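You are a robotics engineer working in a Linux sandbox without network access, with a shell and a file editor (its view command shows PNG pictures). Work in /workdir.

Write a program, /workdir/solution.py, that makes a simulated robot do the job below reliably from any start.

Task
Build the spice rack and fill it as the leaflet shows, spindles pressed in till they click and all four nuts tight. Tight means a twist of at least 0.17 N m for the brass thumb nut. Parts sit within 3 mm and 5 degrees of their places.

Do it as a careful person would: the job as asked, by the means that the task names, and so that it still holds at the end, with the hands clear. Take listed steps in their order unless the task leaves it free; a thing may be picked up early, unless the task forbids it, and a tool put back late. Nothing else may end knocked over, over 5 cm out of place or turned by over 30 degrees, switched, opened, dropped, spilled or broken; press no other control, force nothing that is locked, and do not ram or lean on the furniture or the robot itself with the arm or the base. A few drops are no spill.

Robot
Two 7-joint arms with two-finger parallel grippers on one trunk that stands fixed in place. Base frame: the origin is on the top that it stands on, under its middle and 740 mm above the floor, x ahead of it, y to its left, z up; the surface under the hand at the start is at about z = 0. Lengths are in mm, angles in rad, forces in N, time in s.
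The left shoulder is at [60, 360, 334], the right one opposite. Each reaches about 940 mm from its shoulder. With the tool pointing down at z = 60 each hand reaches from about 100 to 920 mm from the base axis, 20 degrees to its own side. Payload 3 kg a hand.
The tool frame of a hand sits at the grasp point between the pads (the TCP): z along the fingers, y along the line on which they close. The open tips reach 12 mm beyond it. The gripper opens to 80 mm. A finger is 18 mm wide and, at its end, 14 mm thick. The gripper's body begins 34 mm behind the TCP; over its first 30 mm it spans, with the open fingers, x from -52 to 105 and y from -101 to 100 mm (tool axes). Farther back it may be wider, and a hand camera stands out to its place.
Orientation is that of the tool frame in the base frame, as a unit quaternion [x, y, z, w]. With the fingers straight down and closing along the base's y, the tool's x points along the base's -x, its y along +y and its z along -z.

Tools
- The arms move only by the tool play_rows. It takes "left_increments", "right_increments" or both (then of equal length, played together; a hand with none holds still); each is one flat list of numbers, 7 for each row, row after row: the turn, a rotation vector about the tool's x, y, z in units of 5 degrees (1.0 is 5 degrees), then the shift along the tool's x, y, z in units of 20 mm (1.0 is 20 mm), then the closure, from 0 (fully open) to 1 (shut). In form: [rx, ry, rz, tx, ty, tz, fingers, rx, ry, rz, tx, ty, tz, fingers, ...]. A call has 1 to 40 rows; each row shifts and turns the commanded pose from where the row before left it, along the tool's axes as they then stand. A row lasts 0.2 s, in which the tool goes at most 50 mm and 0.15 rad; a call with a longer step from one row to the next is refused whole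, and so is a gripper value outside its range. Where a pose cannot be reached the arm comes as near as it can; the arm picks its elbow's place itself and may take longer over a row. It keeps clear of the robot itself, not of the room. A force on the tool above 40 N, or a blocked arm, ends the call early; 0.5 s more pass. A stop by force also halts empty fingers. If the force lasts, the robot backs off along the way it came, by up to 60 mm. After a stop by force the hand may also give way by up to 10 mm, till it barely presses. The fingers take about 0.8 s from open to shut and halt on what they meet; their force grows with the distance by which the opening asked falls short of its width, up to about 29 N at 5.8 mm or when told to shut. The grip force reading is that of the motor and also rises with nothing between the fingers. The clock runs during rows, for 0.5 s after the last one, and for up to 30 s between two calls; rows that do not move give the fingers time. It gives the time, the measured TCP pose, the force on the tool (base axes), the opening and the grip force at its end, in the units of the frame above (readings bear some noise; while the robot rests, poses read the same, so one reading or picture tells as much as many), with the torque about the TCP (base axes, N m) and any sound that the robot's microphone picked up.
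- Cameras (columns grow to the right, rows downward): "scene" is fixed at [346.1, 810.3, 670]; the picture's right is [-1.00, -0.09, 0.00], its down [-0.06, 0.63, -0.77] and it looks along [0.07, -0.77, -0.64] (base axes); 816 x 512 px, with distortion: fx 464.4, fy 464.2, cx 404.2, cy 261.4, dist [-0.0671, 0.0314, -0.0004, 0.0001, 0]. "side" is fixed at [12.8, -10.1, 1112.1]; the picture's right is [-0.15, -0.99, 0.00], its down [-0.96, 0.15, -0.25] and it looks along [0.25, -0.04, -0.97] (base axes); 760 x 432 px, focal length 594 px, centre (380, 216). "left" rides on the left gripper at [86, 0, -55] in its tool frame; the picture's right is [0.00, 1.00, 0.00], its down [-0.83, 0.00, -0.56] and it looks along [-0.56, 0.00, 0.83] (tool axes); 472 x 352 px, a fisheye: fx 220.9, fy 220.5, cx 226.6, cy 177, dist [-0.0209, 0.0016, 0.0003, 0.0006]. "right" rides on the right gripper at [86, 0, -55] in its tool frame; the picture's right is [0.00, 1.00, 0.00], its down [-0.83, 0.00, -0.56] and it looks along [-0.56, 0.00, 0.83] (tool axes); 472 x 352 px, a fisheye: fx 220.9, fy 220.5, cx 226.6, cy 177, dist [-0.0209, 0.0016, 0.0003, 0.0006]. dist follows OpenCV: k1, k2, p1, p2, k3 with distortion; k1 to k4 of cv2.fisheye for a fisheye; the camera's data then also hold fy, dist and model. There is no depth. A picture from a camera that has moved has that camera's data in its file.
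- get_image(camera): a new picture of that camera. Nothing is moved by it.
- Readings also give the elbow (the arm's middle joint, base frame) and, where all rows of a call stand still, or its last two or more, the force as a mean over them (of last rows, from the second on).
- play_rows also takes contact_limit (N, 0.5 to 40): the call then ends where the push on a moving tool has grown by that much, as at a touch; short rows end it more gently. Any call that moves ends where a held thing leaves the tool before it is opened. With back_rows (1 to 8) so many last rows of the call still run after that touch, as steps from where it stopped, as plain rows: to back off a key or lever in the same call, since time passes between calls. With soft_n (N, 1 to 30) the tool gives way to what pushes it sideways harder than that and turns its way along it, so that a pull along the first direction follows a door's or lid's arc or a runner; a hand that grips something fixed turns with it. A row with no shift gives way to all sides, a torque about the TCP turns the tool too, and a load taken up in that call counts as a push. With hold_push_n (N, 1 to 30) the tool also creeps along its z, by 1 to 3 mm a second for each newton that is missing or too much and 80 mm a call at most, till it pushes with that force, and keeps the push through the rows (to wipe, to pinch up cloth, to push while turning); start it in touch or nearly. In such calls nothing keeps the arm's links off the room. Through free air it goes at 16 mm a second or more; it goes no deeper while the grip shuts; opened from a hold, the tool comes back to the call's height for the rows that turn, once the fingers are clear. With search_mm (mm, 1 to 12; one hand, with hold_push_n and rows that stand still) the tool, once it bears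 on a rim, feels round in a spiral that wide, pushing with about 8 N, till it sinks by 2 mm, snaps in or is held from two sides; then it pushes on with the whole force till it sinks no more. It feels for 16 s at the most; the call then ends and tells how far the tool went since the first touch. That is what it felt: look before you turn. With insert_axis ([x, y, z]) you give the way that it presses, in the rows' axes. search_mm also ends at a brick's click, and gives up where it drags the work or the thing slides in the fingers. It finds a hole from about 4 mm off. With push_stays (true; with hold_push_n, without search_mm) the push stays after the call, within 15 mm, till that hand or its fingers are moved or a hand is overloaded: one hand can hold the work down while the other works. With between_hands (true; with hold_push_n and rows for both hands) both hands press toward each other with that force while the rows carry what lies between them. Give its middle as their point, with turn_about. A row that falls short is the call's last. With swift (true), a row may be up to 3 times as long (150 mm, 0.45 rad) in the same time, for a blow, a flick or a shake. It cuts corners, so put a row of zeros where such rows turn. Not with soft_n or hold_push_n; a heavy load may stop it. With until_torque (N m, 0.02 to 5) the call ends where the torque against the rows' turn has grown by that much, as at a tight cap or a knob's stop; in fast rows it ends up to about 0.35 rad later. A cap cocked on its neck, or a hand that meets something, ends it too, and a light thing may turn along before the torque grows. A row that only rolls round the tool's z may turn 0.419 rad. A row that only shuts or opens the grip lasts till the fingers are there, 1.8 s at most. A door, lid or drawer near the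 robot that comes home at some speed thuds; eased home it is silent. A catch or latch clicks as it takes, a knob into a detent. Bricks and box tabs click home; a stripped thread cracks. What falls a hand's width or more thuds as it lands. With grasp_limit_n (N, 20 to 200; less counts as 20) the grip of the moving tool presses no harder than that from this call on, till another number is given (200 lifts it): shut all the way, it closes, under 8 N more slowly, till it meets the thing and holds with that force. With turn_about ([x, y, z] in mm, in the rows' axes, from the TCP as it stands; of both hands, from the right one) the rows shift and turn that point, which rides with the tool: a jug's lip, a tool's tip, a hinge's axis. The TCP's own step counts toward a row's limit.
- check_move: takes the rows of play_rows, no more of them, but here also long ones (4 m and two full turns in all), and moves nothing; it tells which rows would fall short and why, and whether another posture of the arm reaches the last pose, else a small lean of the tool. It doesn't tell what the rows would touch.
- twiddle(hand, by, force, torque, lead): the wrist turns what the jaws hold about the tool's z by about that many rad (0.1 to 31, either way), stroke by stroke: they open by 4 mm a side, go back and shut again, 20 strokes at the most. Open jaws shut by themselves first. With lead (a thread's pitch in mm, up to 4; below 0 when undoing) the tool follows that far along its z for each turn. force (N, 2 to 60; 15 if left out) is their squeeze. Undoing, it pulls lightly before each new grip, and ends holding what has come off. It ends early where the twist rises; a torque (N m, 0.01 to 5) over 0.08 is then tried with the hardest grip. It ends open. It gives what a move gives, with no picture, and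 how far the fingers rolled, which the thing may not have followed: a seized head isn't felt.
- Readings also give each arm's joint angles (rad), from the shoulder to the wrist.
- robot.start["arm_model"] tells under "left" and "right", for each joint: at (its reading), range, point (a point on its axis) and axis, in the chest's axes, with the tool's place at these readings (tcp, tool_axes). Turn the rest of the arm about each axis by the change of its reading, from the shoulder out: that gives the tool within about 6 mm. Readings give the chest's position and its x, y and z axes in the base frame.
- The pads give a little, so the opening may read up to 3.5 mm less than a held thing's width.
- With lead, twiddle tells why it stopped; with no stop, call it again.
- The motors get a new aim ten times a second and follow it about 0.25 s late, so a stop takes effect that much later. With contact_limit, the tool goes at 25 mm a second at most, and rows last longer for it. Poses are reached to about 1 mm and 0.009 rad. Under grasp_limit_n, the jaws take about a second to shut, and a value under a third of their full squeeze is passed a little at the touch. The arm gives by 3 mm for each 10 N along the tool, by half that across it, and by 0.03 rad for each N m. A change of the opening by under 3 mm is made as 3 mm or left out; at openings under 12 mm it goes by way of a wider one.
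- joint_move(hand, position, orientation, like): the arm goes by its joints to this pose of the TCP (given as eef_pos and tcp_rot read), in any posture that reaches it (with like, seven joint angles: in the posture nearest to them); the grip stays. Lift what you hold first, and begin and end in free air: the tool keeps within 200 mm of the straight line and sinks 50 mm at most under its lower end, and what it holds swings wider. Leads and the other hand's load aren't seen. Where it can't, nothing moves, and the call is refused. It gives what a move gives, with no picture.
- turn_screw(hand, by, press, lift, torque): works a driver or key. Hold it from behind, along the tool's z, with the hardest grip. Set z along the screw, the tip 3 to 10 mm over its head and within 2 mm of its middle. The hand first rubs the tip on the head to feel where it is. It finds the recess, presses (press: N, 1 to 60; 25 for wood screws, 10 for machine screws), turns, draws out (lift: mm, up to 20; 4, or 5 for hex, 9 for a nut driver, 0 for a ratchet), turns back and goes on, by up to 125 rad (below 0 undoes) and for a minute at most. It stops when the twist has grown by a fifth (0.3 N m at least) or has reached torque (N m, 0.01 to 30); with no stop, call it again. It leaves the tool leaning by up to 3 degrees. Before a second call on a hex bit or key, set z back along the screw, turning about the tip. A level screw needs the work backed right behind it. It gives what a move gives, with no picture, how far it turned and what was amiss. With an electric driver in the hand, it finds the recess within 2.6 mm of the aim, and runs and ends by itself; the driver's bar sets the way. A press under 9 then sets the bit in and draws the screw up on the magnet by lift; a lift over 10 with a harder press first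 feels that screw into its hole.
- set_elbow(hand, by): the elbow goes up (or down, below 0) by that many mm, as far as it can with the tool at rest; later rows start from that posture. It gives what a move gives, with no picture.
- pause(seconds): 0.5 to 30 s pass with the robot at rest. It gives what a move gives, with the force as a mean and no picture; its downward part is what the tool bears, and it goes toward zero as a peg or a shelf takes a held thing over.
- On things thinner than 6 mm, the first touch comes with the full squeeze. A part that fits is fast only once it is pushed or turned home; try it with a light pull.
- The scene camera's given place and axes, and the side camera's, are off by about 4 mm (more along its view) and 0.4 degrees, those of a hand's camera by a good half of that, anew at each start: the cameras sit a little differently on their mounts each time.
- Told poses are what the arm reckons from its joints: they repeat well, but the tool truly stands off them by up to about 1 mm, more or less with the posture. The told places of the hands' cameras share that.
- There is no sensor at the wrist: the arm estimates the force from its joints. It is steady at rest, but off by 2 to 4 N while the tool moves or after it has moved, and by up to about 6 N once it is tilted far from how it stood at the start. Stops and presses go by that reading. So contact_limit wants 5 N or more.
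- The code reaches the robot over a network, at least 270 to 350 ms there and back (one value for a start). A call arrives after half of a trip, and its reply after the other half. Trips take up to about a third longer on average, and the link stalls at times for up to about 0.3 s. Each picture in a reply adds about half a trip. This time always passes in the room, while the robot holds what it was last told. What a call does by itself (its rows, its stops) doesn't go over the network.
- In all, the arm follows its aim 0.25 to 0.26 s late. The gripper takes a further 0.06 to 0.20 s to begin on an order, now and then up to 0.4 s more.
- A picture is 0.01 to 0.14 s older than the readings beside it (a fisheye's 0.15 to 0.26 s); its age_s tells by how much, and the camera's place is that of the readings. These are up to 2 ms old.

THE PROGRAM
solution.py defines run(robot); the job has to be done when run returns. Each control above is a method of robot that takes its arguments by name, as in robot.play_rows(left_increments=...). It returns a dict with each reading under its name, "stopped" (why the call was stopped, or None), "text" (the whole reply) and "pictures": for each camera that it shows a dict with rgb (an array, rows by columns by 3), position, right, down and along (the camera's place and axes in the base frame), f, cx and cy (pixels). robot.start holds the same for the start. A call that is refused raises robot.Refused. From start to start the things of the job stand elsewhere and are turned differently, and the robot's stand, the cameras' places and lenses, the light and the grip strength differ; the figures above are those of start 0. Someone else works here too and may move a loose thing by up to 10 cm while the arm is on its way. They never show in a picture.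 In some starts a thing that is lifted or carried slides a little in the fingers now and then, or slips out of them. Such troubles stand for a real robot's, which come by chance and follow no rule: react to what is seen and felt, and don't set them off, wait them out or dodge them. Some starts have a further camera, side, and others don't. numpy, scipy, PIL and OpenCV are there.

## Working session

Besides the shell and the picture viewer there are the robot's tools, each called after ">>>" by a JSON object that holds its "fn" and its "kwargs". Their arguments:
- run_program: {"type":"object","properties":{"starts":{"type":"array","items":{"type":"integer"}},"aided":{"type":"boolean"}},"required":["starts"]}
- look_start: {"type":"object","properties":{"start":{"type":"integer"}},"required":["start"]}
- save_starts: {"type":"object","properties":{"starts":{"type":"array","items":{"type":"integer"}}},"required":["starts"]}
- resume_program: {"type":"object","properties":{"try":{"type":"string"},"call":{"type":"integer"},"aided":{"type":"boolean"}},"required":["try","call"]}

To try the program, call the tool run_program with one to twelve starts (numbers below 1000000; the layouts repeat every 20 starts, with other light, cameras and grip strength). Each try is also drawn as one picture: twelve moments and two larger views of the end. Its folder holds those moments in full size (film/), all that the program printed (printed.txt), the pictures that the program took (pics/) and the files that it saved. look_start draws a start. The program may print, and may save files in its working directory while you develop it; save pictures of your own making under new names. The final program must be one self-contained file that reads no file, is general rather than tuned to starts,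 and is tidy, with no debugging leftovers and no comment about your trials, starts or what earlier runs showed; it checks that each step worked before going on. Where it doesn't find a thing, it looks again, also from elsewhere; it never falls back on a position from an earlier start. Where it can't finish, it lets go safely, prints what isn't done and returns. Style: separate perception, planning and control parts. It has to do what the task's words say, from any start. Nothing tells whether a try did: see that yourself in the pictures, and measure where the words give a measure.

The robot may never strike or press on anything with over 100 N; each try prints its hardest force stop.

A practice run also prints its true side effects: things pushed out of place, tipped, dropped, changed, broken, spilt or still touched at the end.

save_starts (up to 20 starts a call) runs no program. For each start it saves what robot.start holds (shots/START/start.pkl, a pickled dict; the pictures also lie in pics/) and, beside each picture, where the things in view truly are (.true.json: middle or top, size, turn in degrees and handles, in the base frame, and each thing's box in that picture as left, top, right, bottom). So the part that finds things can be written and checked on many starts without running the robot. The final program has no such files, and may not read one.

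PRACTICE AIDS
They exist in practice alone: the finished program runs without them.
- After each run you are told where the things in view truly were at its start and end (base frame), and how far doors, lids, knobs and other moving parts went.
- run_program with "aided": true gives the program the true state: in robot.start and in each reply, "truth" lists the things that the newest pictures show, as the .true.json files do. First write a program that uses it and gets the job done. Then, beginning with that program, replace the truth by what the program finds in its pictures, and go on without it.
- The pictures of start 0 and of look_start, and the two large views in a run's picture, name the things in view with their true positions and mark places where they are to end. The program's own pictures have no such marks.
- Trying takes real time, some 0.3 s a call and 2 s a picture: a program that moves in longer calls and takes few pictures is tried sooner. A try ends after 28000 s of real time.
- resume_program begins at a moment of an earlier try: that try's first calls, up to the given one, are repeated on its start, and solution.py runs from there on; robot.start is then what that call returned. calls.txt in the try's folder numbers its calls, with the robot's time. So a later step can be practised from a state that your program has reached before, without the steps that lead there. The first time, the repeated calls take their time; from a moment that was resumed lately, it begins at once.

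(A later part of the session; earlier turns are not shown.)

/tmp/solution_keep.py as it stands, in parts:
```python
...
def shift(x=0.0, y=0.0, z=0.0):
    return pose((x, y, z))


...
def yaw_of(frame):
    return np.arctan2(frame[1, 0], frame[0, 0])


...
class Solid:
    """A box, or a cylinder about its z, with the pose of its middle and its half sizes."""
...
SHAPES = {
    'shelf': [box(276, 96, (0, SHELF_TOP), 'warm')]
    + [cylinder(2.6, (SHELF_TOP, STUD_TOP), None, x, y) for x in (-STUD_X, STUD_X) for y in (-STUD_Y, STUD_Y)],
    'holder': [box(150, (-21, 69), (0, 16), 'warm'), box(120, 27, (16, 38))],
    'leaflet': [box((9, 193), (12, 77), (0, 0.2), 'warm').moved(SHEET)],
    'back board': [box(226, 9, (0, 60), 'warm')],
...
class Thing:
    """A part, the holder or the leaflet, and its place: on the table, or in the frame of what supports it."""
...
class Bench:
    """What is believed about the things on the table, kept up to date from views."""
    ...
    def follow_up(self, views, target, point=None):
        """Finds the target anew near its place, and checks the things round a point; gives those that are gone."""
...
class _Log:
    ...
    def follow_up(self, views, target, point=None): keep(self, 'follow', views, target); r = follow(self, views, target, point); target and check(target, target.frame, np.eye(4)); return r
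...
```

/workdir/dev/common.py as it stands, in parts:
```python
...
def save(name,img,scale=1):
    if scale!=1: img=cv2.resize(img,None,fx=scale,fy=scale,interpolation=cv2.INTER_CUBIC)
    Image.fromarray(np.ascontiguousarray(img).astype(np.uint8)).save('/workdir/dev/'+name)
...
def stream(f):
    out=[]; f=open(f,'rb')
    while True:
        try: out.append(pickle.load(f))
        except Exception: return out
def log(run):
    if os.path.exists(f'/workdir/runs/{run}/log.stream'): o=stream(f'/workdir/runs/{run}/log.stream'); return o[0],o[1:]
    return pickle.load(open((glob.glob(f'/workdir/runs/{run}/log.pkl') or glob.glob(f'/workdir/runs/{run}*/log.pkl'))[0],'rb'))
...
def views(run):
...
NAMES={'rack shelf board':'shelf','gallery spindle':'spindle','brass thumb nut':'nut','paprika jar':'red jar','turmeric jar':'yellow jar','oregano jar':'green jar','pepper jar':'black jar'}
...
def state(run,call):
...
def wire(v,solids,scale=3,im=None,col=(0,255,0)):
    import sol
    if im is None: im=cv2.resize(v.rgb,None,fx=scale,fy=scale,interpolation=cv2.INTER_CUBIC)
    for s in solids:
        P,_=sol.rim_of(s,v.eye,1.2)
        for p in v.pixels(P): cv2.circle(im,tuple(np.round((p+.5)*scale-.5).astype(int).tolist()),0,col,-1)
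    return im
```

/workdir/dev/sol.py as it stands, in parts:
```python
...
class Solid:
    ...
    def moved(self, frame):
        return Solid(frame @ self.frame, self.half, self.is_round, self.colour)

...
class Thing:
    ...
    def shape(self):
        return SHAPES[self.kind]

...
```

```bash
cd /workdir && cp -r src bak/src_ctx5 && cat dev/common.py dev/build.sh dev/nt.sh dev/smoke.py dev/fallen.py dev/tw3.py; ls runs
```

```text
import pickle, json, glob, numpy as np, cv2
from PIL import Image
def load(s): return pickle.load(open(f'/workdir/shots/{s}/start.pkl','rb'))
def truth(s):
    T={}
    for f in glob.glob(f'/workdir/shots/{s}/pics/*.true.json'):
        for t in json.load(open(f))['things']:
            T[(t['name'],tuple(t['centre']))]=t
    return sorted(T.values(),key=lambda t:t['name'])
def save(name,img,scale=1):
    if scale!=1: img=cv2.resize(img,None,fx=scale,fy=scale,interpolation=cv2.INTER_CUBIC)
    Image.fromarray(np.ascontiguousarray(img).astype(np.uint8)).save('/workdir/dev/'+name)
import os
def pic(run,n):
    f=sorted(glob.glob(f'/workdir/runs/{run}*/pics/{n:03d}_*.png'))[0] if isinstance(n,int) else glob.glob(f'/workdir/runs/{run}*/pics/{n}.png')[0]
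    d=json.load(open(f[:-4]+'.json')); d={k:(np.array(v) if isinstance(v,list) else v) for k,v in d.items()}
    d['rgb']=np.array(Image.open(f).convert('RGB')); return d
def sheet(name,ims,cols=2,scale=2,labels=None):
    ims=[cv2.resize(i,None,fx=scale,fy=scale,interpolation=cv2.INTER_CUBIC) for i in ims]
    if labels:
        for i,l in zip(ims,labels): cv2.putText(i,str(l),(3,18),0,0.6,(255,0,255),2)
    H=max(i.shape[0] for i in ims);W=max(i.shape[1] for i in ims)
    ims=[np.pad(i,((0,H-i.shape[0]),(0,W-i.shape[1]),(0,0))) for i in ims]
    while len(ims)%cols: ims.append(ims[0]*0)
    save(name,np.vstack([np.hstack(ims[i:i+cols]) for i in range(0,len(ims),cols)]))
def project(c,P):
    P=np.asarray(P,float)-c['position']
    x,y,z=P@c['right'],P@c['down'],P@c['along']
    if c.get('model')=='fisheye':
        r=np.hypot(x,y)+1e-12; th=np.arctan2(r,z); k=c['dist']; t2=th*th
        s=th*(1+t2*(k[0]+t2*(k[1]+t2*(k[2]+t2*k[3]))))/r
        a,b=x*s,y*s
    else:
        a,b=x/z,y/z
        if 'dist' in c:
            k1,k2,p1,p2,k3=c['dist']; r2=a*a+b*b; m=1+r2*(k1+r2*(k2+r2*k3))
            a,b=a*m+2*p1*a*b+p2*(r2+2*a*a), b*m+p1*(r2+2*b*b)+2*p2*a*b
    return np.stack([c['cx']+c['f']*a,c['cy']+c.get('fy',c['f'])*b],-1)
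def plane(c,o,u,v,ur,vr,res):
    U,V=np.meshgrid(np.arange(ur[0],ur[1],res),np.arange(vr[1],vr[0],-res))
    P=np.array(o)+U[...,None]*np.array(u)+V[...,None]*np.array(v)
    q=project(c,P).astype(np.float32)
    return cv2.remap(c['rgb'],q[...,0],q[...,1],cv2.INTER_CUBIC)
def top(c,x,y,yaw,z,ur,vr,res,grid=10):
    a=np.radians(yaw); im=plane(c,[x,y,z],[np.cos(a),np.sin(a),0],[-np.sin(a),np.cos(a),0],ur,vr,res)
    if grid:
      for u in range(int(np.ceil(ur[0]/grid))*grid,ur[1],grid):
        for v in range(int(np.ceil(vr[0]/grid))*grid,vr[1],grid):
            cv2.circle(im,(int(round((u-ur[0])/res)),int(round((vr[1]-v)/res))),2 if u==0 or v==0 else 1,(0,0,255),-1)
    return im
from scipy.optimize import least_squares
def tri(obs):
    r=least_squares(lambda P:np.concatenate([project(c,P)-np.array(u) for c,u in obs]),[300,0,50.])
    return np.round(r.x,1),np.round(np.abs(r.fun).max(),1)
def onz(c,u,z):
    r=least_squares(lambda P:project(c,[P[0],P[1],z])-np.array(u),c['position'][:2]+c['along'][:2]*100); return np.round(r.x,1)
def stream(f):
    out=[]; f=open(f,'rb')
    while True:
        try: out.append(pickle.load(f))
        except Exception: return out
def log(run):
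    if os.path.exists(f'/workdir/runs/{run}/log.stream'): o=stream(f'/workdir/runs/{run}/log.stream'); return o[0],o[1:]
    return pickle.load(open((glob.glob(f'/workdir/runs/{run}/log.pkl') or glob.glob(f'/workdir/runs/{run}*/log.pkl'))[0],'rb'))
def pics(run):
    return [list(r['pictures'].values())[0] for n,k,r in log(run)[1] if n=='get_image']
def views(run):
    import sol
    st,items=log(run); rd=dict(st)
    class R: start=st
    A={h:sol.Arm(R,h,rd) for h in('left','right')}; V=[]; A['left'].other=A['right']; A['right'].other=A['left']
    for i,(n,k,r) in enumerate(items):
        if isinstance(r,str): continue
        rd.update(r)
        if n=='get_image' and k['camera'] in A:
            a=A[k['camera']]; v=sol.View(r['pictures'][a.name],a.lens,a.tool,a.opening,np.concatenate([a.body()[:(a.chain.links<=3).sum()],a.other.body()])); v.name=a.name; v.call=i+1; v.truth=r.get('truth'); V.append(v)
    return V,A,st
def draw(v,solids,others=(),scale=2,reach=3):
    import sol
    im=cv2.resize(v.rgb,None,fx=scale,fy=scale,interpolation=cv2.INTER_CUBIC)
    e=sol.Edges(v,list(solids),list(others)+v.hand(loaded=False),reach,{})
    m=e.misses(np.eye(4),None)
    for p,f,d in zip(v.pixels(e.points),e.found,m):
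        cv2.circle(im,tuple(np.round((p+.5)*scale-.5).astype(int).tolist()),1,(0,255,0) if f and abs(d)<1.2 else (255,0,0) if f else (0,0,255),-1)
    return im
def rect(v,F,ur,vr,res,grid=10):
    "picture on the plane xy of frame F"
    import sol
    U,W=np.meshgrid(np.arange(ur[0],ur[1],res),np.arange(vr[1],vr[0],-res))
    q=v.pixels(sol.carry(F,np.stack([U,W,0*U],-1))).astype(np.float32)
    im=cv2.remap(v.rgb,q[...,0],q[...,1],cv2.INTER_CUBIC)
    for u in range(int(np.ceil(ur[0]/grid))*grid,int(ur[1]),grid):
        for w in range(int(np.ceil(vr[0]/grid))*grid,int(vr[1]),grid):
            cv2.circle(im,(int(round((u-ur[0])/res)),int(round((vr[1]-w)/res))),2 if u==0 or w==0 else 1,(0,0,255),-1)
    return im
def fitdims(make,p0,views,others=(),rounds=4,reach=(6,3,2,2)):
    "make(p)->solids; fits p by edges"
    import sol
    p=np.array(p0,float)
    for r in reach:
        S=make(p); E=[]
        for v in views:
            for i,s in enumerate(S):
                if s.colour is None: continue
                rest=[sol.Solid(x.frame,x.half,x.is_round,None) if j!=i else x for j,x in enumerate(S)]
                e=sol.Edges(v,rest,list(others)+v.hand(),r,{}); E.append((i,e,s.local(e.points)/s.half))
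        def res(q):
            S=make(q)
            return np.concatenate([(e.places-(e.normals*e.view.pixels(sol.carry(S[i].frame,l*S[i].half))).sum(1))[e.found] for i,e,l in E]+[(q-p0)*.02])
        o=least_squares(res,p,loss='cauchy',f_scale=r/4); p=o.x
    return np.round(p,2),round(float(np.median(np.abs(o.fun))),2)
def calibrated(run,S0,last=27):
    import sol
    V,A,st=views(run)
    for h in A:
        vs=[v for v in V if v.name==h and v.call<last and v.eye[2]<300]
        A[h].shelf=sol.Fit(sol.SHAPES['shelf'],S0,vs,[],sol.STANDING,(10,6,3,2,2),calibrate=True).frame
    return {v.call:v for v in V},A
NAMES={'rack shelf board':'shelf','gallery spindle':'spindle','brass thumb nut':'nut','paprika jar':'red jar','turmeric jar':'yellow jar','oregano jar':'green jar','pepper jar':'black jar'}
def true_things(s):
    import sol
    out=[]
    for t in truth(s%20):
        k=NAMES.get(t['name'],t['name'])
        out.append(sol.Thing(k,sol.on_table(*t['centre'][:2],np.radians(t['yaw']+(90 if k=='end board' else 0)),t['foot_top_z'][0])))
        if k=='back board': out.append(sol.Thing('holder',out[-1].frame@sol.shift(z=-16)))
    return out
def state(run,call):
    "bench and views as they were at a follow_up/take_stock after the call"
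    import sol
    V,A,st=views(run); rec=[r for r in stream(f'/workdir/runs/{run}/states.stream') if r[0]==call and r[1]!='load'][-1]
    B=sol.Bench(sol.POLE+A['left'].chain.stand+A['right'].chain.stand); B.things=[]
    for k,p,s,m,f in rec[4]:
        t={'leaflet':B.leaflet,'shelf':B.shelf,'holder':B.holder}.get(k) or sol.Thing(k); t.place,t.missing,t.fitted=p,m,f
        t.support={'shelf':B.shelf,'holder':B.holder}.get(s); B.things.append(t)
    vs=[v for v in V if v.call<=call][-rec[2]:]
    for v,(e,l) in zip(vs,rec[5]): v.lens.error=e; v.load=[sol.Solid(*x) for x in l]
    return B,vs,(B.things[rec[3]] if rec[3] is not None else None),A
def crop(v,p,size,im=None,scale=1):
    u=(v.pixels(np.array(p,float))+.5)*scale-.5; return cv2.getRectSubPix(v.rgb if im is None else im,(size*scale,size*scale),tuple(map(float,u)))
def wire(v,solids,scale=3,im=None,col=(0,255,0)):
    import sol
    if im is None: im=cv2.resize(v.rgb,None,fx=scale,fy=scale,interpolation=cv2.INTER_CUBIC)
    for s in solids:
        P,_=sol.rim_of(s,v.eye,1.2)
        for p in v.pixels(P): cv2.circle(im,tuple(np.round((p+.5)*scale-.5).astype(int).tolist()),0,col,-1)
    return im
#!/bin/bash
# usage: build.sh [tail files in dev/...]   (no args = final file)
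cd /workdir; cat src/*.py > dev/sol.py; cp dev/sol.py solution.py
for f in "$@"; do cat dev/$f.py >> solution.py; done
python3 -m py_compile solution.py
#!/bin/bash
# nt.sh RUN FROM TO [WIDTH] [keep spots]
grep -v "${5:-spot }" /workdir/runs/$1/notes.txt | awk -F'[][ ]' -v a=$2 -v b=$3 '$2>=a && $2<=b' | sed 's/the commanded pose is now the measured one//; s/(the readings are from after the stop)//; s/approached as far as the arm can//; s/(1 is at the shoulder)//; s/  */ /g; s/doubt \[[^]]*\]//; s/fingers rolled/rolled/' | cut -c1-${4:-170} | uniq
"ideal robot: moves exactly; pictures are replayed from a run as long as the calls match"
import sys,os,runpy,numpy as np
sys.path.insert(0,'/workdir/dev')
from common import log
st,it=log(sys.argv[1]); os.makedirs('/tmp/smoke',exist_ok=True); os.chdir('/tmp/smoke')
class Done(BaseException): pass
class R:
    start=st; i=0
    class Refused(Exception): pass
    def __getattr__(s,name):
        def f(**k):
            n,kk,r=it[R.i]; R.i+=1
            if n!=name or R.i>int(sys.argv[2]): raise Done(f'{R.i} {n} vs {name}')
            if isinstance(r,str): raise R.Refused(r)
            return r
        return f
try: runpy.run_path('/workdir/solution.py')['run'](R())
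except Done as e: print('diverged/ended at',e)
from common import *
from sol import *
ims=[]
for run,lo,hi,name in (('025_start16',574,600,'pepper'),('025_start45',375,400,'paprika'),('025_start14',159,186,'spindle'),('025_start43',500,560,'nut')):
    V,A,st=views(run); c=[]
    for v in V:
        if lo<=v.call<=hi:
            for t in v.truth or []:
                if name in t['name'] and t['tilt']>60 and v.shows(np.array(t['centre'],float),25): c.append((np.linalg.norm(v.eye-t['centre']),v,t))
    c.sort(key=lambda x:x[0]); print(run,[int(x[0]) for x in c],c[0][2])
    for d,v,t in c[:3]: ims.append(crop(v,t['centre'],72,cv2.resize(v.rgb,None,fx=4,fy=4,interpolation=cv2.INTER_CUBIC),4))
save('o.png',np.vstack([np.hstack(ims[:6]),np.hstack(ims[6:12])]))
from common import *
import sys,glob,re
for d in sorted(sum((glob.glob(f'/workdir/runs/{p}*') for p in sys.argv[1:]),[])):
    run=d.split('/')[-1]; st,it=log(run); out=[]; last=-9; y0=None
    for i,(n,k,r) in enumerate(it):
        if n=='twiddle' and isinstance(r,dict):
            h=k['hand']; p=np.array(r[h+'_eef_pos']); T=r.get('truth') or []
            N=[t for t in T if 'nut' in t['name'] and np.linalg.norm(np.array(t['centre'])[:2]-p[:2])<15]; S=[t for t in T if 'shelf' in t['name']]
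            if not N or not S: continue
            s=r['stopped'] or ''
            if k['by']>1 and not s and k['torque']<.15: continue
            y=S[0]['yaw']-N[0]['yaw']
            if i-last>3: out.append('\n   %d%s z%.0f'%(i+1,h[0],p[2])); y0=y
            last=i
            out.append('%s/%s%s:%d'%(('%.2f'%k['torque'])[2:],r.get('strokes'),'T' if 'twist' in s else 'N' if 'nothing' in s else 'F' if s else '',(y-y0+180)%360-180))
    print(run[4:],' '.join(out)[:700])
002_start0
003_start0
004_start0
005_start0
006_start1
006_start10
006_start11
006_start12
006_start2
006_start3
006_start4
006_start5
006_start6
006_start7
006_start8
006_start9
007_start5
008_start5
009_start5
010_start5
011_start5
012_start5
013_start5
014_start5
015_start5
016_start5
017_start5
018_start5
019_start25
020_start25
021_start20
021_start21
021_start22
021_start23
021_start24
021_start26
021_start27
021_start28
021_start29
021_start30
021_start31
021_start32
022_start20
022_start21
022_start22
022_start23
022_start24
022_start26
022_start27
022_start28
022_start29
022_start30
022_start31
022_start32
023_start5
024_start5
025_start13
025_start14
025_start15
025_start16
025_start17
025_start18
025_start19
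025_start40
025_start41
025_start42
025_start43
025_start45
026_start13
```

```bash
cd /workdir/dev && python3 tw3.py 025 2>&1 | cut -c1-260 | head -70; cat tw2.py; python3 - <<'E'
from common import *
st,it=log('025_start41')
for i,(n,k,r) in enumerate(it):
    if n=='twiddle' and isinstance(r,dict):
        print(i+1,k); print([l for l in r['text'].split('\n') if not l.startswith(('left_','right_','chest','truth'))]); break
E
```

```text
start13 
   331r z91 12/4T:0 26/2T:11 
   360r z93 12/4T:0 26/2T:10 
   388r z91 12/6T:0 26/2:15 22/1:15 19/2T:16
start14 
start15 
   306l z92 12/4T:0 26/2T:13 
   341r z92 12/5T:0 26/2T:14 
   372r z91 12/5T:0 26/2T:14
start16 
   320l z93 12/4T:0 26/2T:13 
   374r z91 12/5T:0 26/2T:16 
   484l z95 12/5T:0 26/2T:13
start17 
   319r z90 12/4T:0 26/2:10 22/1:11 19/1:12 12/2T:12 26/2:13 22/1:13 19/1:12 12/2T:12 26/1:12 22/1:12 
   352l z98 12/2T:0 26/1:1 22/1:1 19/1:1 12/2T:1 26/1:1 22/1:1 19/1:2 12/2T:2 26/1:1 22/1:1 
   382l z98 12/3T:0 26/1:0 22/1:1 19/1:1 12/2T:1 26/1:1 22/2:1 19/2T:1 
   417l z94 12/5T:0 26/2:12 22/1:13 19/1:13 12/2T:13 26/1:13 22/1:13 19/2T:14 
   457r z92 12/5T:0 26/2T:12
start18 
   375r z92 12/5T:0 26/2T:15 
   440r z92 12/5T:0 26/2T:16 
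   475l z91 12/5T:0 26/2T:6
start19 
   330r z93 12/5T:0 26/2:16 22/1:16 
   353l z98 12/2T:0 26/1:0 22/1:0 19/2T:0 
   411r z91 12/5T:0 26/2T:13
start40 
   305l z94 12/4T:0 26/1:0 22/2T:9 
   370l z93 12/4T:0 26/2T:13 
   496l z94 12/4T:0 26/2T:14
start41 
start42 
   368r z96 12/7T:0 26/1:2 22/2T:2
start43 
   425r z92 12/4T:0 26/2T:12 
   487l z95 12/5T:0 26/2:16 22/2T:16 
   707l z94 12/4T:0 26/2T:12
start45 
   271l z94 12/4T:0 26/2:11 22/2T:11 
   307l z94 12/4T:0 26/2T:12
from common import *
import sys,re
for a in sys.argv[1:]:
    run,rng=a.split('@'); lo,hi=map(int,rng.split('-')); st,it=log(run); print(run)
    for i in range(lo-1,hi):
        n,k,r=it[i]
        if not isinstance(r,dict): continue
        h=k.get('hand') or ('left' if 'left_increments' in k else 'right')
        print(i+1,n[:4],k.get('by',''),k.get('torque',''),'dt %.1f'%(r['time']-it[i-1][2]['time']),np.round(r[h+'_eef_pos'],1),'F',np.round(r[h+'_ft_force']),'T',np.round(r[h+'_ft_torque'],2),'op',r[h+'_opening'],'j7 %.2f'%r[h+'_joint angles'][6],'roll',r.get('fingers rolled'),r.get('strokes'),(r['stopped'] or '')[:14])
300 {'hand': 'left', 'by': 16.0, 'torque': 0.12, 'lead': 1.0}
['time: 698.2', 'fingers rolled: 16.005', 'strokes: 6']
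```

```bash
cd /workdir/dev && python3 tw2.py 025_start41@296-345 2>&1 | cut -c1-170; python3 tw2.py 025_start17@315-335 | cut -c1-170
```

```text
025_start41
Traceback (most recent call last):
  File "/workdir/dev/tw2.py", line 9, in <module>
    print(i+1,n[:4],k.get('by',''),k.get('torque',''),'dt %.1f'%(r['time']-it[i-1][2]['time']),np.round(r[h+'_eef_pos'],1),'F',np.round(r[h+'_ft_force']),'T',np.round(r[h
                                                                           ~~~~~~~~~~^^^^^^^^
KeyError: 'time'
025_start17
315 twid 16.0 0.12 dt 59.1 [257.5  32.5  95.1] F [-2. -1.  1.] T [ 0.08  0.03 -0.04] op 34.3 j7 0.19 roll 16.005 7 
316 play   dt 1.1 [257.2  33.3  94.7] F [-2. -1.  1.] T [ 0.19  0.02 -0.02] op 34.3 j7 0.19 roll None None 
317 twid 16.0 0.12 dt 61.2 [256.8  32.6  91.6] F [-1. -2.  0.] T [ 0.12  0.01 -0.09] op 34.3 j7 0.50 roll 16.005 7 
318 play   dt 1.1 [256.7  33.6  91.5] F [ 0. -3. -1.] T [ 0.16  0.03 -0.05] op 34.3 j7 0.50 roll None None 
319 twid 13.990000000000002 0.12 dt 36.6 [256.6  33.   90.5] F [-0. -1.  0.] T [ 0.44  0.26 -0.12] op 34.2 j7 -0.33 roll 6.196 4 the twist at t
320 twid 0.5 0.26 dt 14.3 [257.   33.1  90.3] F [-1. -2.  0.] T [0.08 0.03 0.09] op 32.5 j7 0.25 roll 0.506 2 
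321 twid 0.5 0.22 dt 6.6 [257.1  32.8  90.5] F [-0. -1.  0.] T [0.03 0.09 0.  ] op 33.7 j7 0.71 roll 0.506 1 
322 twid 0.5 0.19 dt 6.9 [257.3  33.3  90.5] F [ 1. -1.  0.] T [0.05 0.04 0.06] op 33.2 j7 1.16 roll 0.506 1 
323 play   dt 1.1 [257.3  33.3  90.5] F [ 1. -2.  0.] T [0.06 0.03 0.06] op 33.2 j7 1.16 roll None None 
324 twid 7.794000000000002 0.12 dt 20.4 [257.5  33.2  90.9] F [-1. -1.  1.] T [ 0.09 -0.09 -0.28] op 33.2 j7 -1.50 roll 0.192 2 the twist at t
325 twid 0.5 0.26 dt 12.6 [257.9  33.3  91.1] F [ 0. -1. -0.] T [-0.08  0.17  0.06] op 32.5 j7 -1.09 roll 0.506 2 
326 twid 0.5 0.22 dt 5.7 [258.3  33.2  91.3] F [-1. -2.  1.] T [ 0.19  0.   -0.01] op 34.0 j7 -0.64 roll 0.506 1 
327 twid 0.5 0.19 dt 6.3 [257.8  33.1  92.5] F [-1. -1. -1.] T [ 0.06 -0.04  0.02] op 33.5 j7 -0.19 roll 0.506 1 
328 play   dt 1.1 [257.8  34.   92.3] F [-1. -1. -0.] T [-0.01 -0.14  0.04] op 33.5 j7 -0.19 roll None None 
329 twid 7.602000000000002 0.12 dt 11.8 [258.   34.2  92.1] F [-2. -3.  1.] T [ 0.32 -0.13  0.  ] op 32.0 j7 -0.10 roll 0.035 2 the twist at t
330 twid 0.5 0.26 dt 6.3 [258.7  33.7  92.3] F [-1. -2.  1.] T [ 0.16 -0.04  0.04] op 32.3 j7 0.36 roll 0.506 1 
331 twid 0.5 0.22 dt 5.8 [259.6  33.9  91.9] F [-2. -0.  1.] T [-0.08 -0.25 -0.03] op 33.7 j7 0.82 roll 0.506 1 
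332 twid 0.5 0.19 dt 14.9 [260.1  34.7  89.6] F [-1. -1.  0.] T [0.16 0.1  0.05] op 0.0 j7 0.98 roll 0.035 1 the grip shut 
333 play   dt 1.3 [260.1  34.7  89.6] F [-1. -1.  1.] T [0.16 0.1  0.04] op 29.9 j7 0.98 roll None None 
334 play   dt 1.5 [259.6  34.6 120.7] F [-2. -3.  0.] T [ 0.34 -0.09 -0.13] op 29.9 j7 0.91 roll None None 
335 join   dt 2.7 [ 508.9 -106.1  280.5] F [-2. -2. -0.] T [ 0.14 -0.25  0.06] op 29.9 j7 0.35 roll None None 
```

```bash
cd /workdir/dev && python3 tw2.py 026_start13@1-40 2>&1 | cut -c1-170 | head -50; cat t_nut.py
```

```text
Traceback (most recent call last):
  File "/workdir/dev/tw2.py", line 4, in <module>
    run,rng=a.split('@'); lo,hi=map(int,rng.split('-')); st,it=log(run); print(run)
                                                               ~~~^^^^^
  File "/workdir/dev/common.py", line 64, in log
    return pickle.load(open((glob.glob(f'/workdir/runs/{run}/log.pkl') or glob.glob(f'/workdir/runs/{run}*/log.pkl'))[0],'rb'))
                            ~~~~~~~~~~~~~~~~~~~~~~~~~~~~~~~~~~~~~~~~~~~~~~~~~~~~~~~~~~~~~~~~~~~~~~~~~~~~~~~~~~~~~~~~~^^^
IndexError: list index out of range
def run(robot):
    m=resume(robot); a=m.A['left']; a.closure=1.0
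    def tr():
        r=robot.get_image(camera='side'); T=r['truth']; T=T['things'] if isinstance(T,dict) else T
        r2=robot.get_image(camera='left'); T=T+list(r2['truth'])
        s=[t for t in T if 'shelf' in t['name']]; n=[t for t in T if 'nut' in t['name'] and t['centre'][2]>50]
        return (s[0]['centre'][:2],s[0]['yaw']) if s else None,(n[0]['centre'][2],n[0]['yaw']) if n else None
    def tw(**k):
        r=a.call('twiddle',hand='left',**k); a.aim=a.tool; a.closure=1-a.opening/80
        print(k.get('torque'),np.round((inverse(a.shelf)@a.tool)[:3,3],1),'t',r['time'],tr()); return r
    for i in range(4):
        if tw(by=31.0,lead=1.0,torque=0.12)['stopped']: break
    for q in (.17,.22,.28,.35,.5):
        tw(by=1.5,torque=q)
```

```bash
cd /workdir/dev && cat > tw4.py <<'E'
from common import *
import sys,glob,re
for d in sorted(sum((glob.glob(f'/workdir/runs/{p}*') for p in sys.argv[1:]),[])):
    run=d.split('/')[-1]; st,it=log(run); out=[]; last=-9; tot=0; z0=0
    for i,(n,k,r) in enumerate(it):
        if n=='twiddle' and isinstance(r,dict):
            h=k['hand']; T=r.get('truth') or []; S=[t for t in T if 'shelf' in t['name']]
            if i-last>4: tot=0; p0=np.array(it[i-1][2][h+'_eef_pos']); y0=S[0]['yaw'] if S else None; out.append('|')
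            last=i; p=np.array(r[h+'_eef_pos'])
            if k['by']>1: 
                tot+=r.get('fingers rolled') or 0
                if r['stopped']: out.append('%.0f dz%.0f y%s'%(tot,p[2]-p0[2],(S[0]['yaw']-y0) if S and y0 is not None else '?'))
            elif k['torque']>.25: out.append('y%s'%((S[0]['yaw']-y0) if S and y0 is not None else '?'))
    print(run[4:],' '.join(out)[:230])
E
python3 tw4.py 025 022
```

```text
start20 
start21 
start22 
start23 
start24 | 38 dz-6 y-1.0 38 dz-6 y-1.0 | 38 dz-6 y0.0 | 38 dz-3 y1.0 38 dz-3 y1.0 | 38 dz-5 y-1.0 38 dz-6 y-1.0
start26 
start27 
start28 
start29 
start30 | 0 dz0 y0.0 | 38 dz-5 y359.0 38 dz-5 y359.0 | 38 dz-4 y-1.0 38 dz-4 y-1.0 | 38 dz-5 y0.0 38 dz-5 y0.0
start31 
start32 | 37 dz-5 y0.0 | 38 dz-6 y0.0 38 dz-6 y0.0 | 38 dz-4 y1.0 40 dz-4 y-1.0
start13 | 38 dz1 y-1.0 y-2.0 38 dz2 y-2.0 y-3.0 38 dz2 y-3.0 y-6.0 | 0 dz-0 y0.0 y0.0 | 38 dz-7 y0.0 y-1.0 | 37 dz-6 y0.0 y0.0 | 38 dz-7 y-1.0 y-2.0
start14 
start15 | 37 dz-6 y-1.0 y-2.0 | 38 dz-6 y-1.0 y0.0 | 39 dz-6 y0.0 y0.0 | 37 dz-5 y0.0 y0.0
start16 | 37 dz-4 y-2.0 y-2.0 | 38 dz-7 y-1.0 y-1.0 | 37 dz-5 y0.0 y0.0 | 38 dz-3 y1.0 y1.0
start17 | 38 dz-8 y0.0 y-1.0 38 dz-7 y-2.0 y-2.0 38 dz-6 y-2.0 y-2.0 | 0 dz-0 y0.0 y0.0 0 dz-1 y0.0 y-1.0 0 dz-1 y-2.0 y-4.0 | 1 dz-0 y0.0 y0.0 1 dz0 y0.0 y0.0 | 38 dz-4 y1.0 y0.0 38 dz-4 y0.0 y0.0 | 37 dz-5 y-1.0 y0.0 | 38 dz-4 y0.0 y0.0
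start18 | 38 dz-6 y-1.0 y-1.0 | 38 dz-6 y-1.0 y-1.0 | 37 dz-6 y0.0 y0.0 | 37 dz-5 y0.0 y0.0
start19 | 37 dz-5 y-2.0 y-4.0 | 0 dz-0 y0.0 y0.0 | 37 dz-5 y0.0 y0.0 | 38 dz-3 y-1.0 y-1.0
start40 | 37 dz-4 y0.0 y0.0 | 38 dz-8 y-1.0 y-1.0 | 38 dz-6 y-1.0 y-1.0 | 37 dz-4 y0.0 y0.0
start41 | 38 dz-4 y-1.0 y-1.0 38 dz-4 y-2.0 y-2.0 38 dz-5 y-3.0 y-3.0 38 dz-5 y-3.0 y-3.0 38 dz-4 y-3.0 y-4.0 38 dz-5 y-5.0 y-6.0 | 0 dz-0 y0.0 y0.0 0 dz0 y-1.0 y-2.0 | 0 dz-0 y0.0 y0.0 0 dz0 y1.0 y1.0 0 dz0 y1.0 y0.0 0 dz-0 y0.0 y0.0 1 d
start42 | 37 dz-4 y0.0 y-14.0 | | 15 dz-2 y0.0 y0.0 | 13 dz2 y0.0 | 1 dz-2 y0.0 | 1 dz-3 y0.0
start43 | 37 dz-6 y0.0 y-1.0 | 37 dz-4 y0.0 y0.0 | 38 dz-3 y-1.0 y-2.0 | 38 dz-4 y0.0 y0.0
start45 | 38 dz-3 y-2.0 y-3.0 | 38 dz-4 y0.0 y0.0 | 38 dz-5 y-1.0 y-2.0
```

```bash
cd /workdir/dev && cat slips.py | head -30; python3 slips.py 025 022 021 2>&1 | cut -c1-200; cat drops.py | head -20; python3 drops.py 025 022 021 2>&1 | cut -c1-200
```

```text
from common import *
import sys,glob,re
for d in sorted(sum((glob.glob(f'/workdir/runs/{p}*') for p in sys.argv[1:]),[])):
    run=d.split('/')[-1]
    try: st,it=log(run)
    except Exception: continue
    notes=open(d+'/notes.txt').read()
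    for i,(n,k,r) in enumerate(it):
        if isinstance(r,dict) and 'held thing' in (r.get('stopped') or ''):
            h='left' if '(left' in r['stopped'] else 'right'
            g=[(int(a),b) for a,b in re.findall(r'\[(\d+) \d+s\] +grip (.*)',notes) if int(a)<=i][-1]
            kind=[b for a,b in re.findall(r'\[(\d+) \d+s\] ([a-z ]+) by ',notes) if int(a)<=i][-1]
            r0=it[g[0]-1][2]; p0=np.array(r0[h+'_eef_pos']); p=np.array(r[h+'_eef_pos'])
            print(run[4:],i+1,kind,n,'calls since grip',i+1-g[0],'dt %.1f'%(r['time']-r0['time']),'moved',np.round(p-p0),'grip',r0[h+'_grip_force'],r.get('heard'))
start29 181 spindle joint_move calls since grip 27 dt 67.3 moved [ 26. 505. 142.] grip 26.4 thud
start32 362 nut play_rows calls since grip 2 dt 2.8 moved [ 0. -0. 36.] grip 32.1 None
start32 405 nut play_rows calls since grip 1 dt 1.6 moved [ 0.  0. 20.] grip 31.7 None
start14 157 spindle joint_move calls since grip 7 dt 11.2 moved [-126.  150.  117.] grip 23.8 thud
start16 573 black jar play_rows calls since grip 2 dt 3.3 moved [  0.  -1. 107.] grip 24.8 None
start18 491 red jar play_rows calls since grip 2 dt 3.4 moved [-0.  0. 79.] grip 41.9 None
start19 247 bored rail joint_move calls since grip 3 dt 5.1 moved [ 25. -38. 120.] grip 24.3 thud
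start40 435 nut play_rows calls since grip 1 dt 1.8 moved [-0.  0. 20.] grip 45.2 None
start43 146 spindle play_rows calls since grip 2 dt 3.1 moved [-0.  1. 83.] grip 20.1 None
start43 258 end board play_rows calls since grip 26 dt 43.6 moved [ 55. 308.  88.] grip 19.9 None
start43 500 nut play_rows calls since grip 2 dt 3.3 moved [  0.  -0. 109.] grip 20.1 None
start43 622 nut play_rows calls since grip 2 dt 2.9 moved [-1. -0. 84.] grip 20.2 None
start45 373 red jar joint_move calls since grip 4 dt 8.1 moved [-34. 491. 109.] grip 33.9 thud
from common import *
import sys,glob,re
NM={'red jar':'paprika','yellow jar':'turmeric','green jar':'oregano','black jar':'pepper','shelf':'shelf'}
for d in sorted(sum((glob.glob(f'/workdir/runs/{p}*') for p in sys.argv[1:]),[])):
    run=d.split('/')[-1]
    try: st,it=log(run)
    except Exception: continue
    notes=open(d+'/notes.txt').read()
    for i,(n,k,r) in enumerate(it):
        if isinstance(r,dict) and 'held thing' in (r.get('stopped') or ''):
            h='left' if '(left' in r['stopped'] else 'right'
            kind=[b for a,b in re.findall(r'\[(\d+) \d+s\] ([a-z ]+) by ',notes) if int(a)<=i][-1]; p=np.array(r[h+'_eef_pos']); out=[]
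            for j in range(i,min(i+26,len(it))):
                q=it[j][2]
                T=[t for t in (q.get('truth') or []) if NM.get(kind,kind) in t['name']] if isinstance(q,dict) else []
                if T:
                    t=min(T,key=lambda t:np.linalg.norm(np.array(t['centre'][:2])-p[:2])-3*t['tilt']); s='%s z%d t%s'%(np.round(np.array(t['centre'][:2])-p[:2]).astype(int),t['centre'][2],t['tilt'])
                    if not out or s not in out[-1]: out.append('+%.0fs '%(q['time']-r['time'])+s)
            print(run[4:],i+1,kind,np.round(p),' | '.join(out[:2]+out[2:][-2:]))
start29 181 spindle [381. -24. 201.] +0s [ 31 -14] z22 t103
start32 362 nut [282. 343.  50.] +0s [-1  1] z9 t0
start32 405 nut [282. 343.  34.] +0s [2 0] z9 t0
start14 157 spindle [244.  28. 177.] +0s [-48 -14] z8 t88 | +2s [-76  12] z7 t90
start16 573 black jar [179.  39. 192.] +0s [-25 -57] z23 t89 | +1s [-24 -56] z22 t90
start18 491 red jar [ 249. -309.  164.] +0s [ 5 -7] z48 t6 | +2s [ 2 -2] z46 t0
start19 247 bored rail [391. 405. 136.] +0s [-6 12] z5 t0
start40 435 nut [420.   1.  34.] +0s [-1  1] z9 t0
start43 146 spindle [ 266. -475.  144.] +0s [0 0] z40 t1 | +1s [0 0] z40 t0 | +38s [0 0] z142 t0 | +40s [-48  10] z40 t0
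start43 258 end board [475. 145. 133.] +0s [-25  -7] z25 t0
start43 500 nut [179.  34. 123.] +0s [-54  23] z11 t90 | +2s [-55  21] z10 t90
start43 622 nut [440. -59.  98.] +0s [-23  13] z9 t0
start45 373 red jar [401. 198. 194.] +0s [46 56] z22 t90
```

```bash
cd /workdir/dev && ./build.sh devlog && python3 fallen.py
```

```text
025_start16 [399, 404, 473, 479, 562, 582] {'name': 'pepper jar', 'centre': [155.0, -17.0, 22.0], 'size': [44.0, 44.0, 92.0], 'yaw': 156.0, 'tilt': 90, 'foot_top_z': [-9.0, 53.0]}
025_start45 [407, 433, 510, 525, 528, 644] {'name': 'paprika jar', 'centre': [447.0, 254.0, 22.0], 'size': [44.0, 44.0, 92.0], 'yaw': -39.0, 'tilt': 90, 'foot_top_z': [-7.0, 51.0]}
025_start14 [413, 422, 476, 490, 556, 599] {'name': 'gallery spindle', 'centre': [168.0, 39.0, 7.0], 'size': [14.0, 14.0, 68.0], 'yaw': -46.0, 'tilt': 90, 'foot_top_z': [-3.0, 16.0]}
025_start43 [102, 102, 181, 186, 187, 243, 412, 426, 495, 515, 564, 627] {'name': 'brass thumb nut', 'centre': [271.0, -110.0, 124.0], 'size': [22.0, 22.0, 17.0], 'yaw': -87.0, 'tilt': 90, 'foot_top_z': [110.0, 139.0]}
```

View /workdir/dev/o.png

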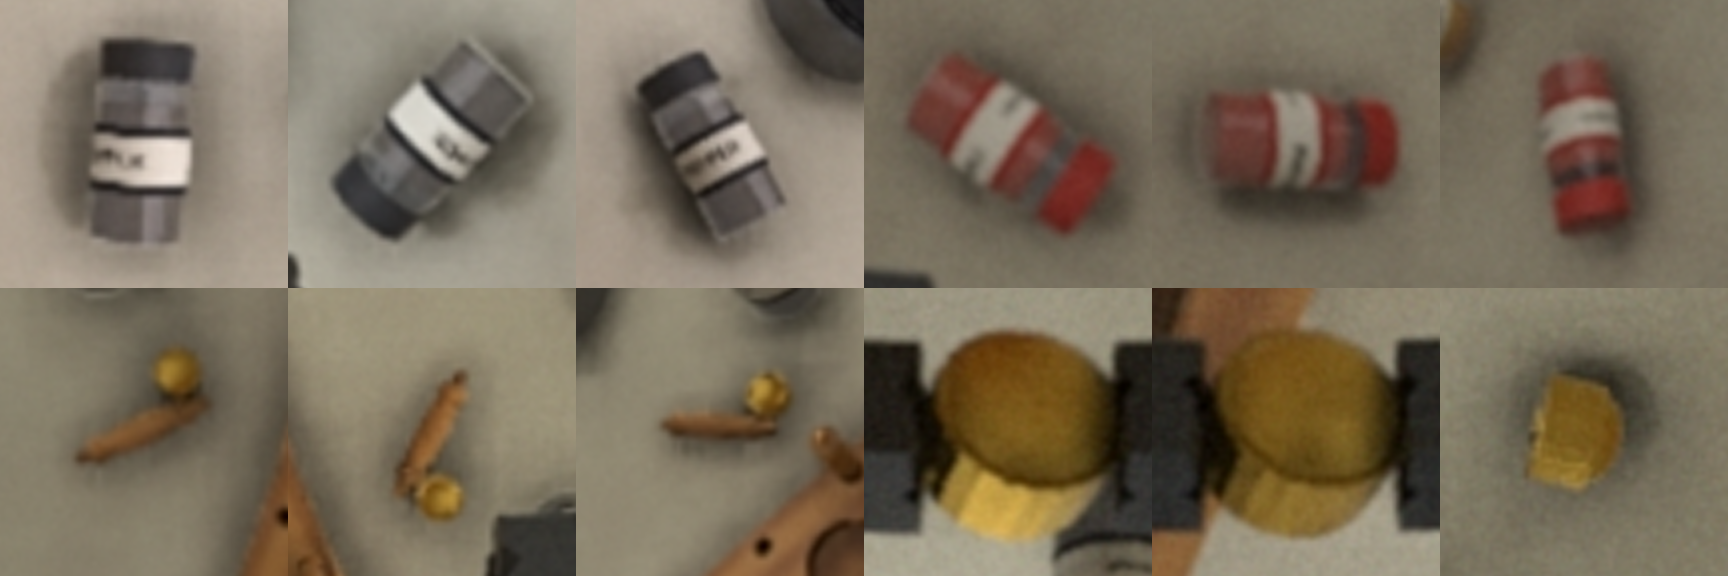

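```bash
cd /workdir/dev && ./nt.sh 025_start43 228 262 200; ./nt.sh 022_start29 150 183 200; python3 calls.py 2>&1 | tail -2; cat calls.py
```

```text
[229 486s] TRUE end board [0.2 0.6 0. ] tilt 0 yaw -0.1
[232 494s] grip 21.7 miss [0. 0.5 0.4]
[240 505s] TRUE held end board [ 0.1 -0.2 0.4] tilt 0 yaw 0.5
[240 505s] load z -0.2 pitch -0.5 0.27>0.99 n177
[240 505s] TRUE shelf [-6.9 55.6 0.5] tilt 0 yaw -0.5
[240 505s] SETBACK the way down is not as planned
[246 515s] TRUE held end board [-0.2 -0.1 0.2] tilt 0 yaw 0.3
[246 515s] load z -0.2 pitch -0.4 0.21>0.98 n125
[249 524s] down [-0. -0.5 -4.1]
[256 534s] TRUE held end board [-0.6 0.6 0.3] tilt 0 yaw 0.4
[256 534s] load z -0.3 pitch 0.1 0.38>1.00 n408
[258 537s] play_rows: stopped in row 3 (left hand): the held thing left the tool; 
[258 537s] SETBACK the left hand did not get there: stopped in row 3 (left hand): the held thing left the tool; 
[154 393s] grip 12.9 miss [-0.4 -0. -0.5]
[162 407s] TRUE held spindle [ 0.5 0.4 -0.7] tilt 0
[162 407s] load [-0.1 0.6 -0.4 -1.7]  0.49>0.88 n108
[162 407s] TRUE shelf [0.4 0.4 0.5] tilt 0 yaw -0.2
[164 412s] down [ 0. -0.1 3.6]
[165 415s] pushed 1.5
[166 417s] pushed 0.1
[167 419s] SETBACK the spindle did not click
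[173 428s] TRUE held spindle [-2.1 0.4 -4.4] tilt 8
[173 428s] load [ -3.1 0.7 -1.9 -13.2]  0.13>0.85 n54
[173 428s] TRUE shelf [ 0.4 -0.6 0.5] tilt 0 yaw -0.1
[175 434s] down [ 0.2 -0.4 5.9]
[176 448s] play_rows: the right tool went since the first touch: [5.3, 2.1, -10.3] | stopped in row 2 (right hand): it sank and bears again, or is held from two sides; 
[176 448s] felt [-5.1 2.1 -4.5]
[177 451s] SETBACK the spindle did not go in
[181 461s] joint_move: heard: thud | stopped (right hand): the held thing left the tool; 
[181 461s] SETBACK the right arm was stopped on its way: stopped (right hand): the held thing left the tool; 
[181 461s] SETBACK the spindle slipped out of the jaws
from common import *
import sys
for a in sys.argv[1:]:
  run,cs=a.split('@'); st,it=log(run); print(run)
  for c in map(int,cs.split(',')):
    n,k,r=it[c-1]; h=k.get('hand') or k.get('camera') or ('left' if 'left_increments' in k else 'right')
    if isinstance(r,str) or n=='get_image': print(c,n); continue
    print(c,n[:5],len(k.get(h+'_increments',[]))//7,k.get('contact_limit',''),r[h+'_eef_pos'],'F',r[h+'_ft_force'],'o',r[h+'_opening'],r[h+'_grip_force'],np.round(r[h+'_joint angles'],2),(r['stopped'] or '')[:70])
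```

```bash
cd /workdir/dev && cat >> common.py <<'E'
def states(run,tag='follow'):
    "yields (call, bench, views, target, arms) for each recorded state"
    import sol
    V,A,st=views(run)
    for rec in stream(f'/workdir/runs/{run}/states.stream'):
        if rec[1]!=tag: continue
        B=sol.Bench(sol.POLE+A['left'].chain.stand+A['right'].chain.stand); B.things=[]
        for row in rec[4]:
            k,p,s,m,f=row[:5]
            t={'leaflet':B.leaflet,'shelf':B.shelf,'holder':B.holder}.get(k) or sol.Thing(k); t.place,t.missing,t.fitted=p,m,f
            if len(row)>5: t.stance,t.fallen=row[5:7]
            t.support={'shelf':B.shelf,'holder':B.holder}.get(s); B.things.append(t)
        vs=[v for v in V if v.call<=rec[0]][-rec[2]:]
        for v,(e,l) in zip(vs,rec[5]): v.lens.error=e; v.load=[sol.Solid(*x) for x in l]
        yield rec[0],B,vs,(B.things[rec[3]] if rec[3] is not None else None),A
def error(thing,vs):
    "true minus believed, in the thing's axes; yaw; true tilt"
    import sol
    kind,frame=thing.kind,thing.frame
    if kind=='holder': kind,frame='back board',frame@sol.shift(z=16)
    T=[t for v in vs[::-1] for t in v.truth or [] if NAMES.get(t['name'],t['name'])==kind]
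    if not T: return None
    t=min(T,key=lambda t:np.linalg.norm(frame[:2,3]-t['centre'][:2]))
    d=(t['yaw']+90*(kind=='end board')-np.degrees(sol.yaw_of(frame))+90)%180-90
    e=(np.array(t['centre'])-frame[:3,3])@frame[:3,:3]
    return np.array([e[0],e[1],0 if sol.SHAPES[kind][0].is_round else d]) if np.hypot(*e[:2])<110 else None
E
cat > reg.py <<'E'
"regression of follow_up's target: reg.py KIND|all RUN.."
import sys,glob,sol
from common import *
from multiprocessing import Pool
sol.LEVEL=0
def one(run):
    out=[]
    for call,B,vs,t,A in states(run):
        if t is None or sys.argv[1] not in ('all',t.kind) or len(vs)>2: continue
        b=error(t,vs); gone=B.follow_up(vs,t); out.append((run[4:],call,t.kind,b,None if gone else error(t,vs),bool(gone)))
    return out
runs=[d.split('/')[-1] for p in sys.argv[2:] for d in sorted(glob.glob(f'/workdir/runs/{p}*'))]
R=sum(Pool(2).map(one,runs,1),[])
for r in R:
    if r[5] or r[4] is not None and (np.hypot(*r[4][:2])>2.6 or abs(r[4][2])>2): print(r[:3],'before',None if r[3] is None else np.round(r[3],1),'after',None if r[4] is None else np.round(r[4],1))
E=np.array([r[4] for r in R if r[4] is not None]); print(len(R),len(E),'rms',np.round(np.sqrt((E**2).mean(0)),2),'median',np.round(np.median(np.abs(E),0),2))
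E
time python3 reg.py shelf 025
```

```text
('start18', 219, 'shelf') before [ 1.3 -1.3  0.2] after [ 2.6 -2.2  0.1]
('start18', 244, 'shelf') before [ 1.4 -1.5  0.1] after [10.   0.4 -0.5]
('start42', 223, 'shelf') before [ 0.6 -0.8  0.2] after [17.9  0.8  0.3]
('start42', 232, 'shelf') before [17.9  0.8  0.3] after [17.6  0.5  0.3]
('start42', 390, 'shelf') before [-0.3  0.3 -0.8] after [ 0.9  2.5 -0.6]
('start43', 240, 'shelf') before [ 0.5 -0.9 -0.6] after [56.1  0.5 -0.5]
('start43', 246, 'shelf') before [56.1  0.5 -0.5] after [66.8 -0.6 -0.5]
('start43', 698, 'shelf') before [-0.6 -1.7 -0.6] after [-0.8 -3.1 -0.7]
207 207 rms [6.39 0.79 0.4 ] median [0.48 0.45 0.31]
real	2m59.256s
user	5m39.963s
sys	0m1.938s
```

```bash
cd /workdir/dev && cat > q.py <<'E'
import sol,sys
from common import *
sol.LEVEL=3
ims=[]
for a in sys.argv[1:]:
    run,c=a.split('@'); B,vs,t,A=state(run,int(c)); before=t.place
    B.follow_up(vs,t)
    for v in vs:
        im=wire(v,[s.moved(before) for s in t.shape[:1]],2); ims.append(wire(v,[s.moved(t.place) for s in t.shape[:1]],2,im,(255,0,0)))
save('o.png',np.vstack([np.hstack(ims[i:i+2]) for i in range(0,len(ims),2)]),0.8)
E
python3 q.py 025_start42@223 025_start43@240
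```

```text
  spot shelf 0.63 0.52 [334. 191.] d [14.2 10. ]
  spot shelf 0.60 0.21 [336. 196.] d [15.9 15.9]
  spot shelf 0.58 0.38 [350. 200.] d [30.5 19.2]
  spot shelf 0.70 0.52 [310. -39.] d [  7.7 -55. ]
  spot shelf 0.60 0.29 [310. -35.] d [  8.2 -51.8]
  spot shelf 0.58 0.40 [312. -59.] d [  9.6 -75.4]
```

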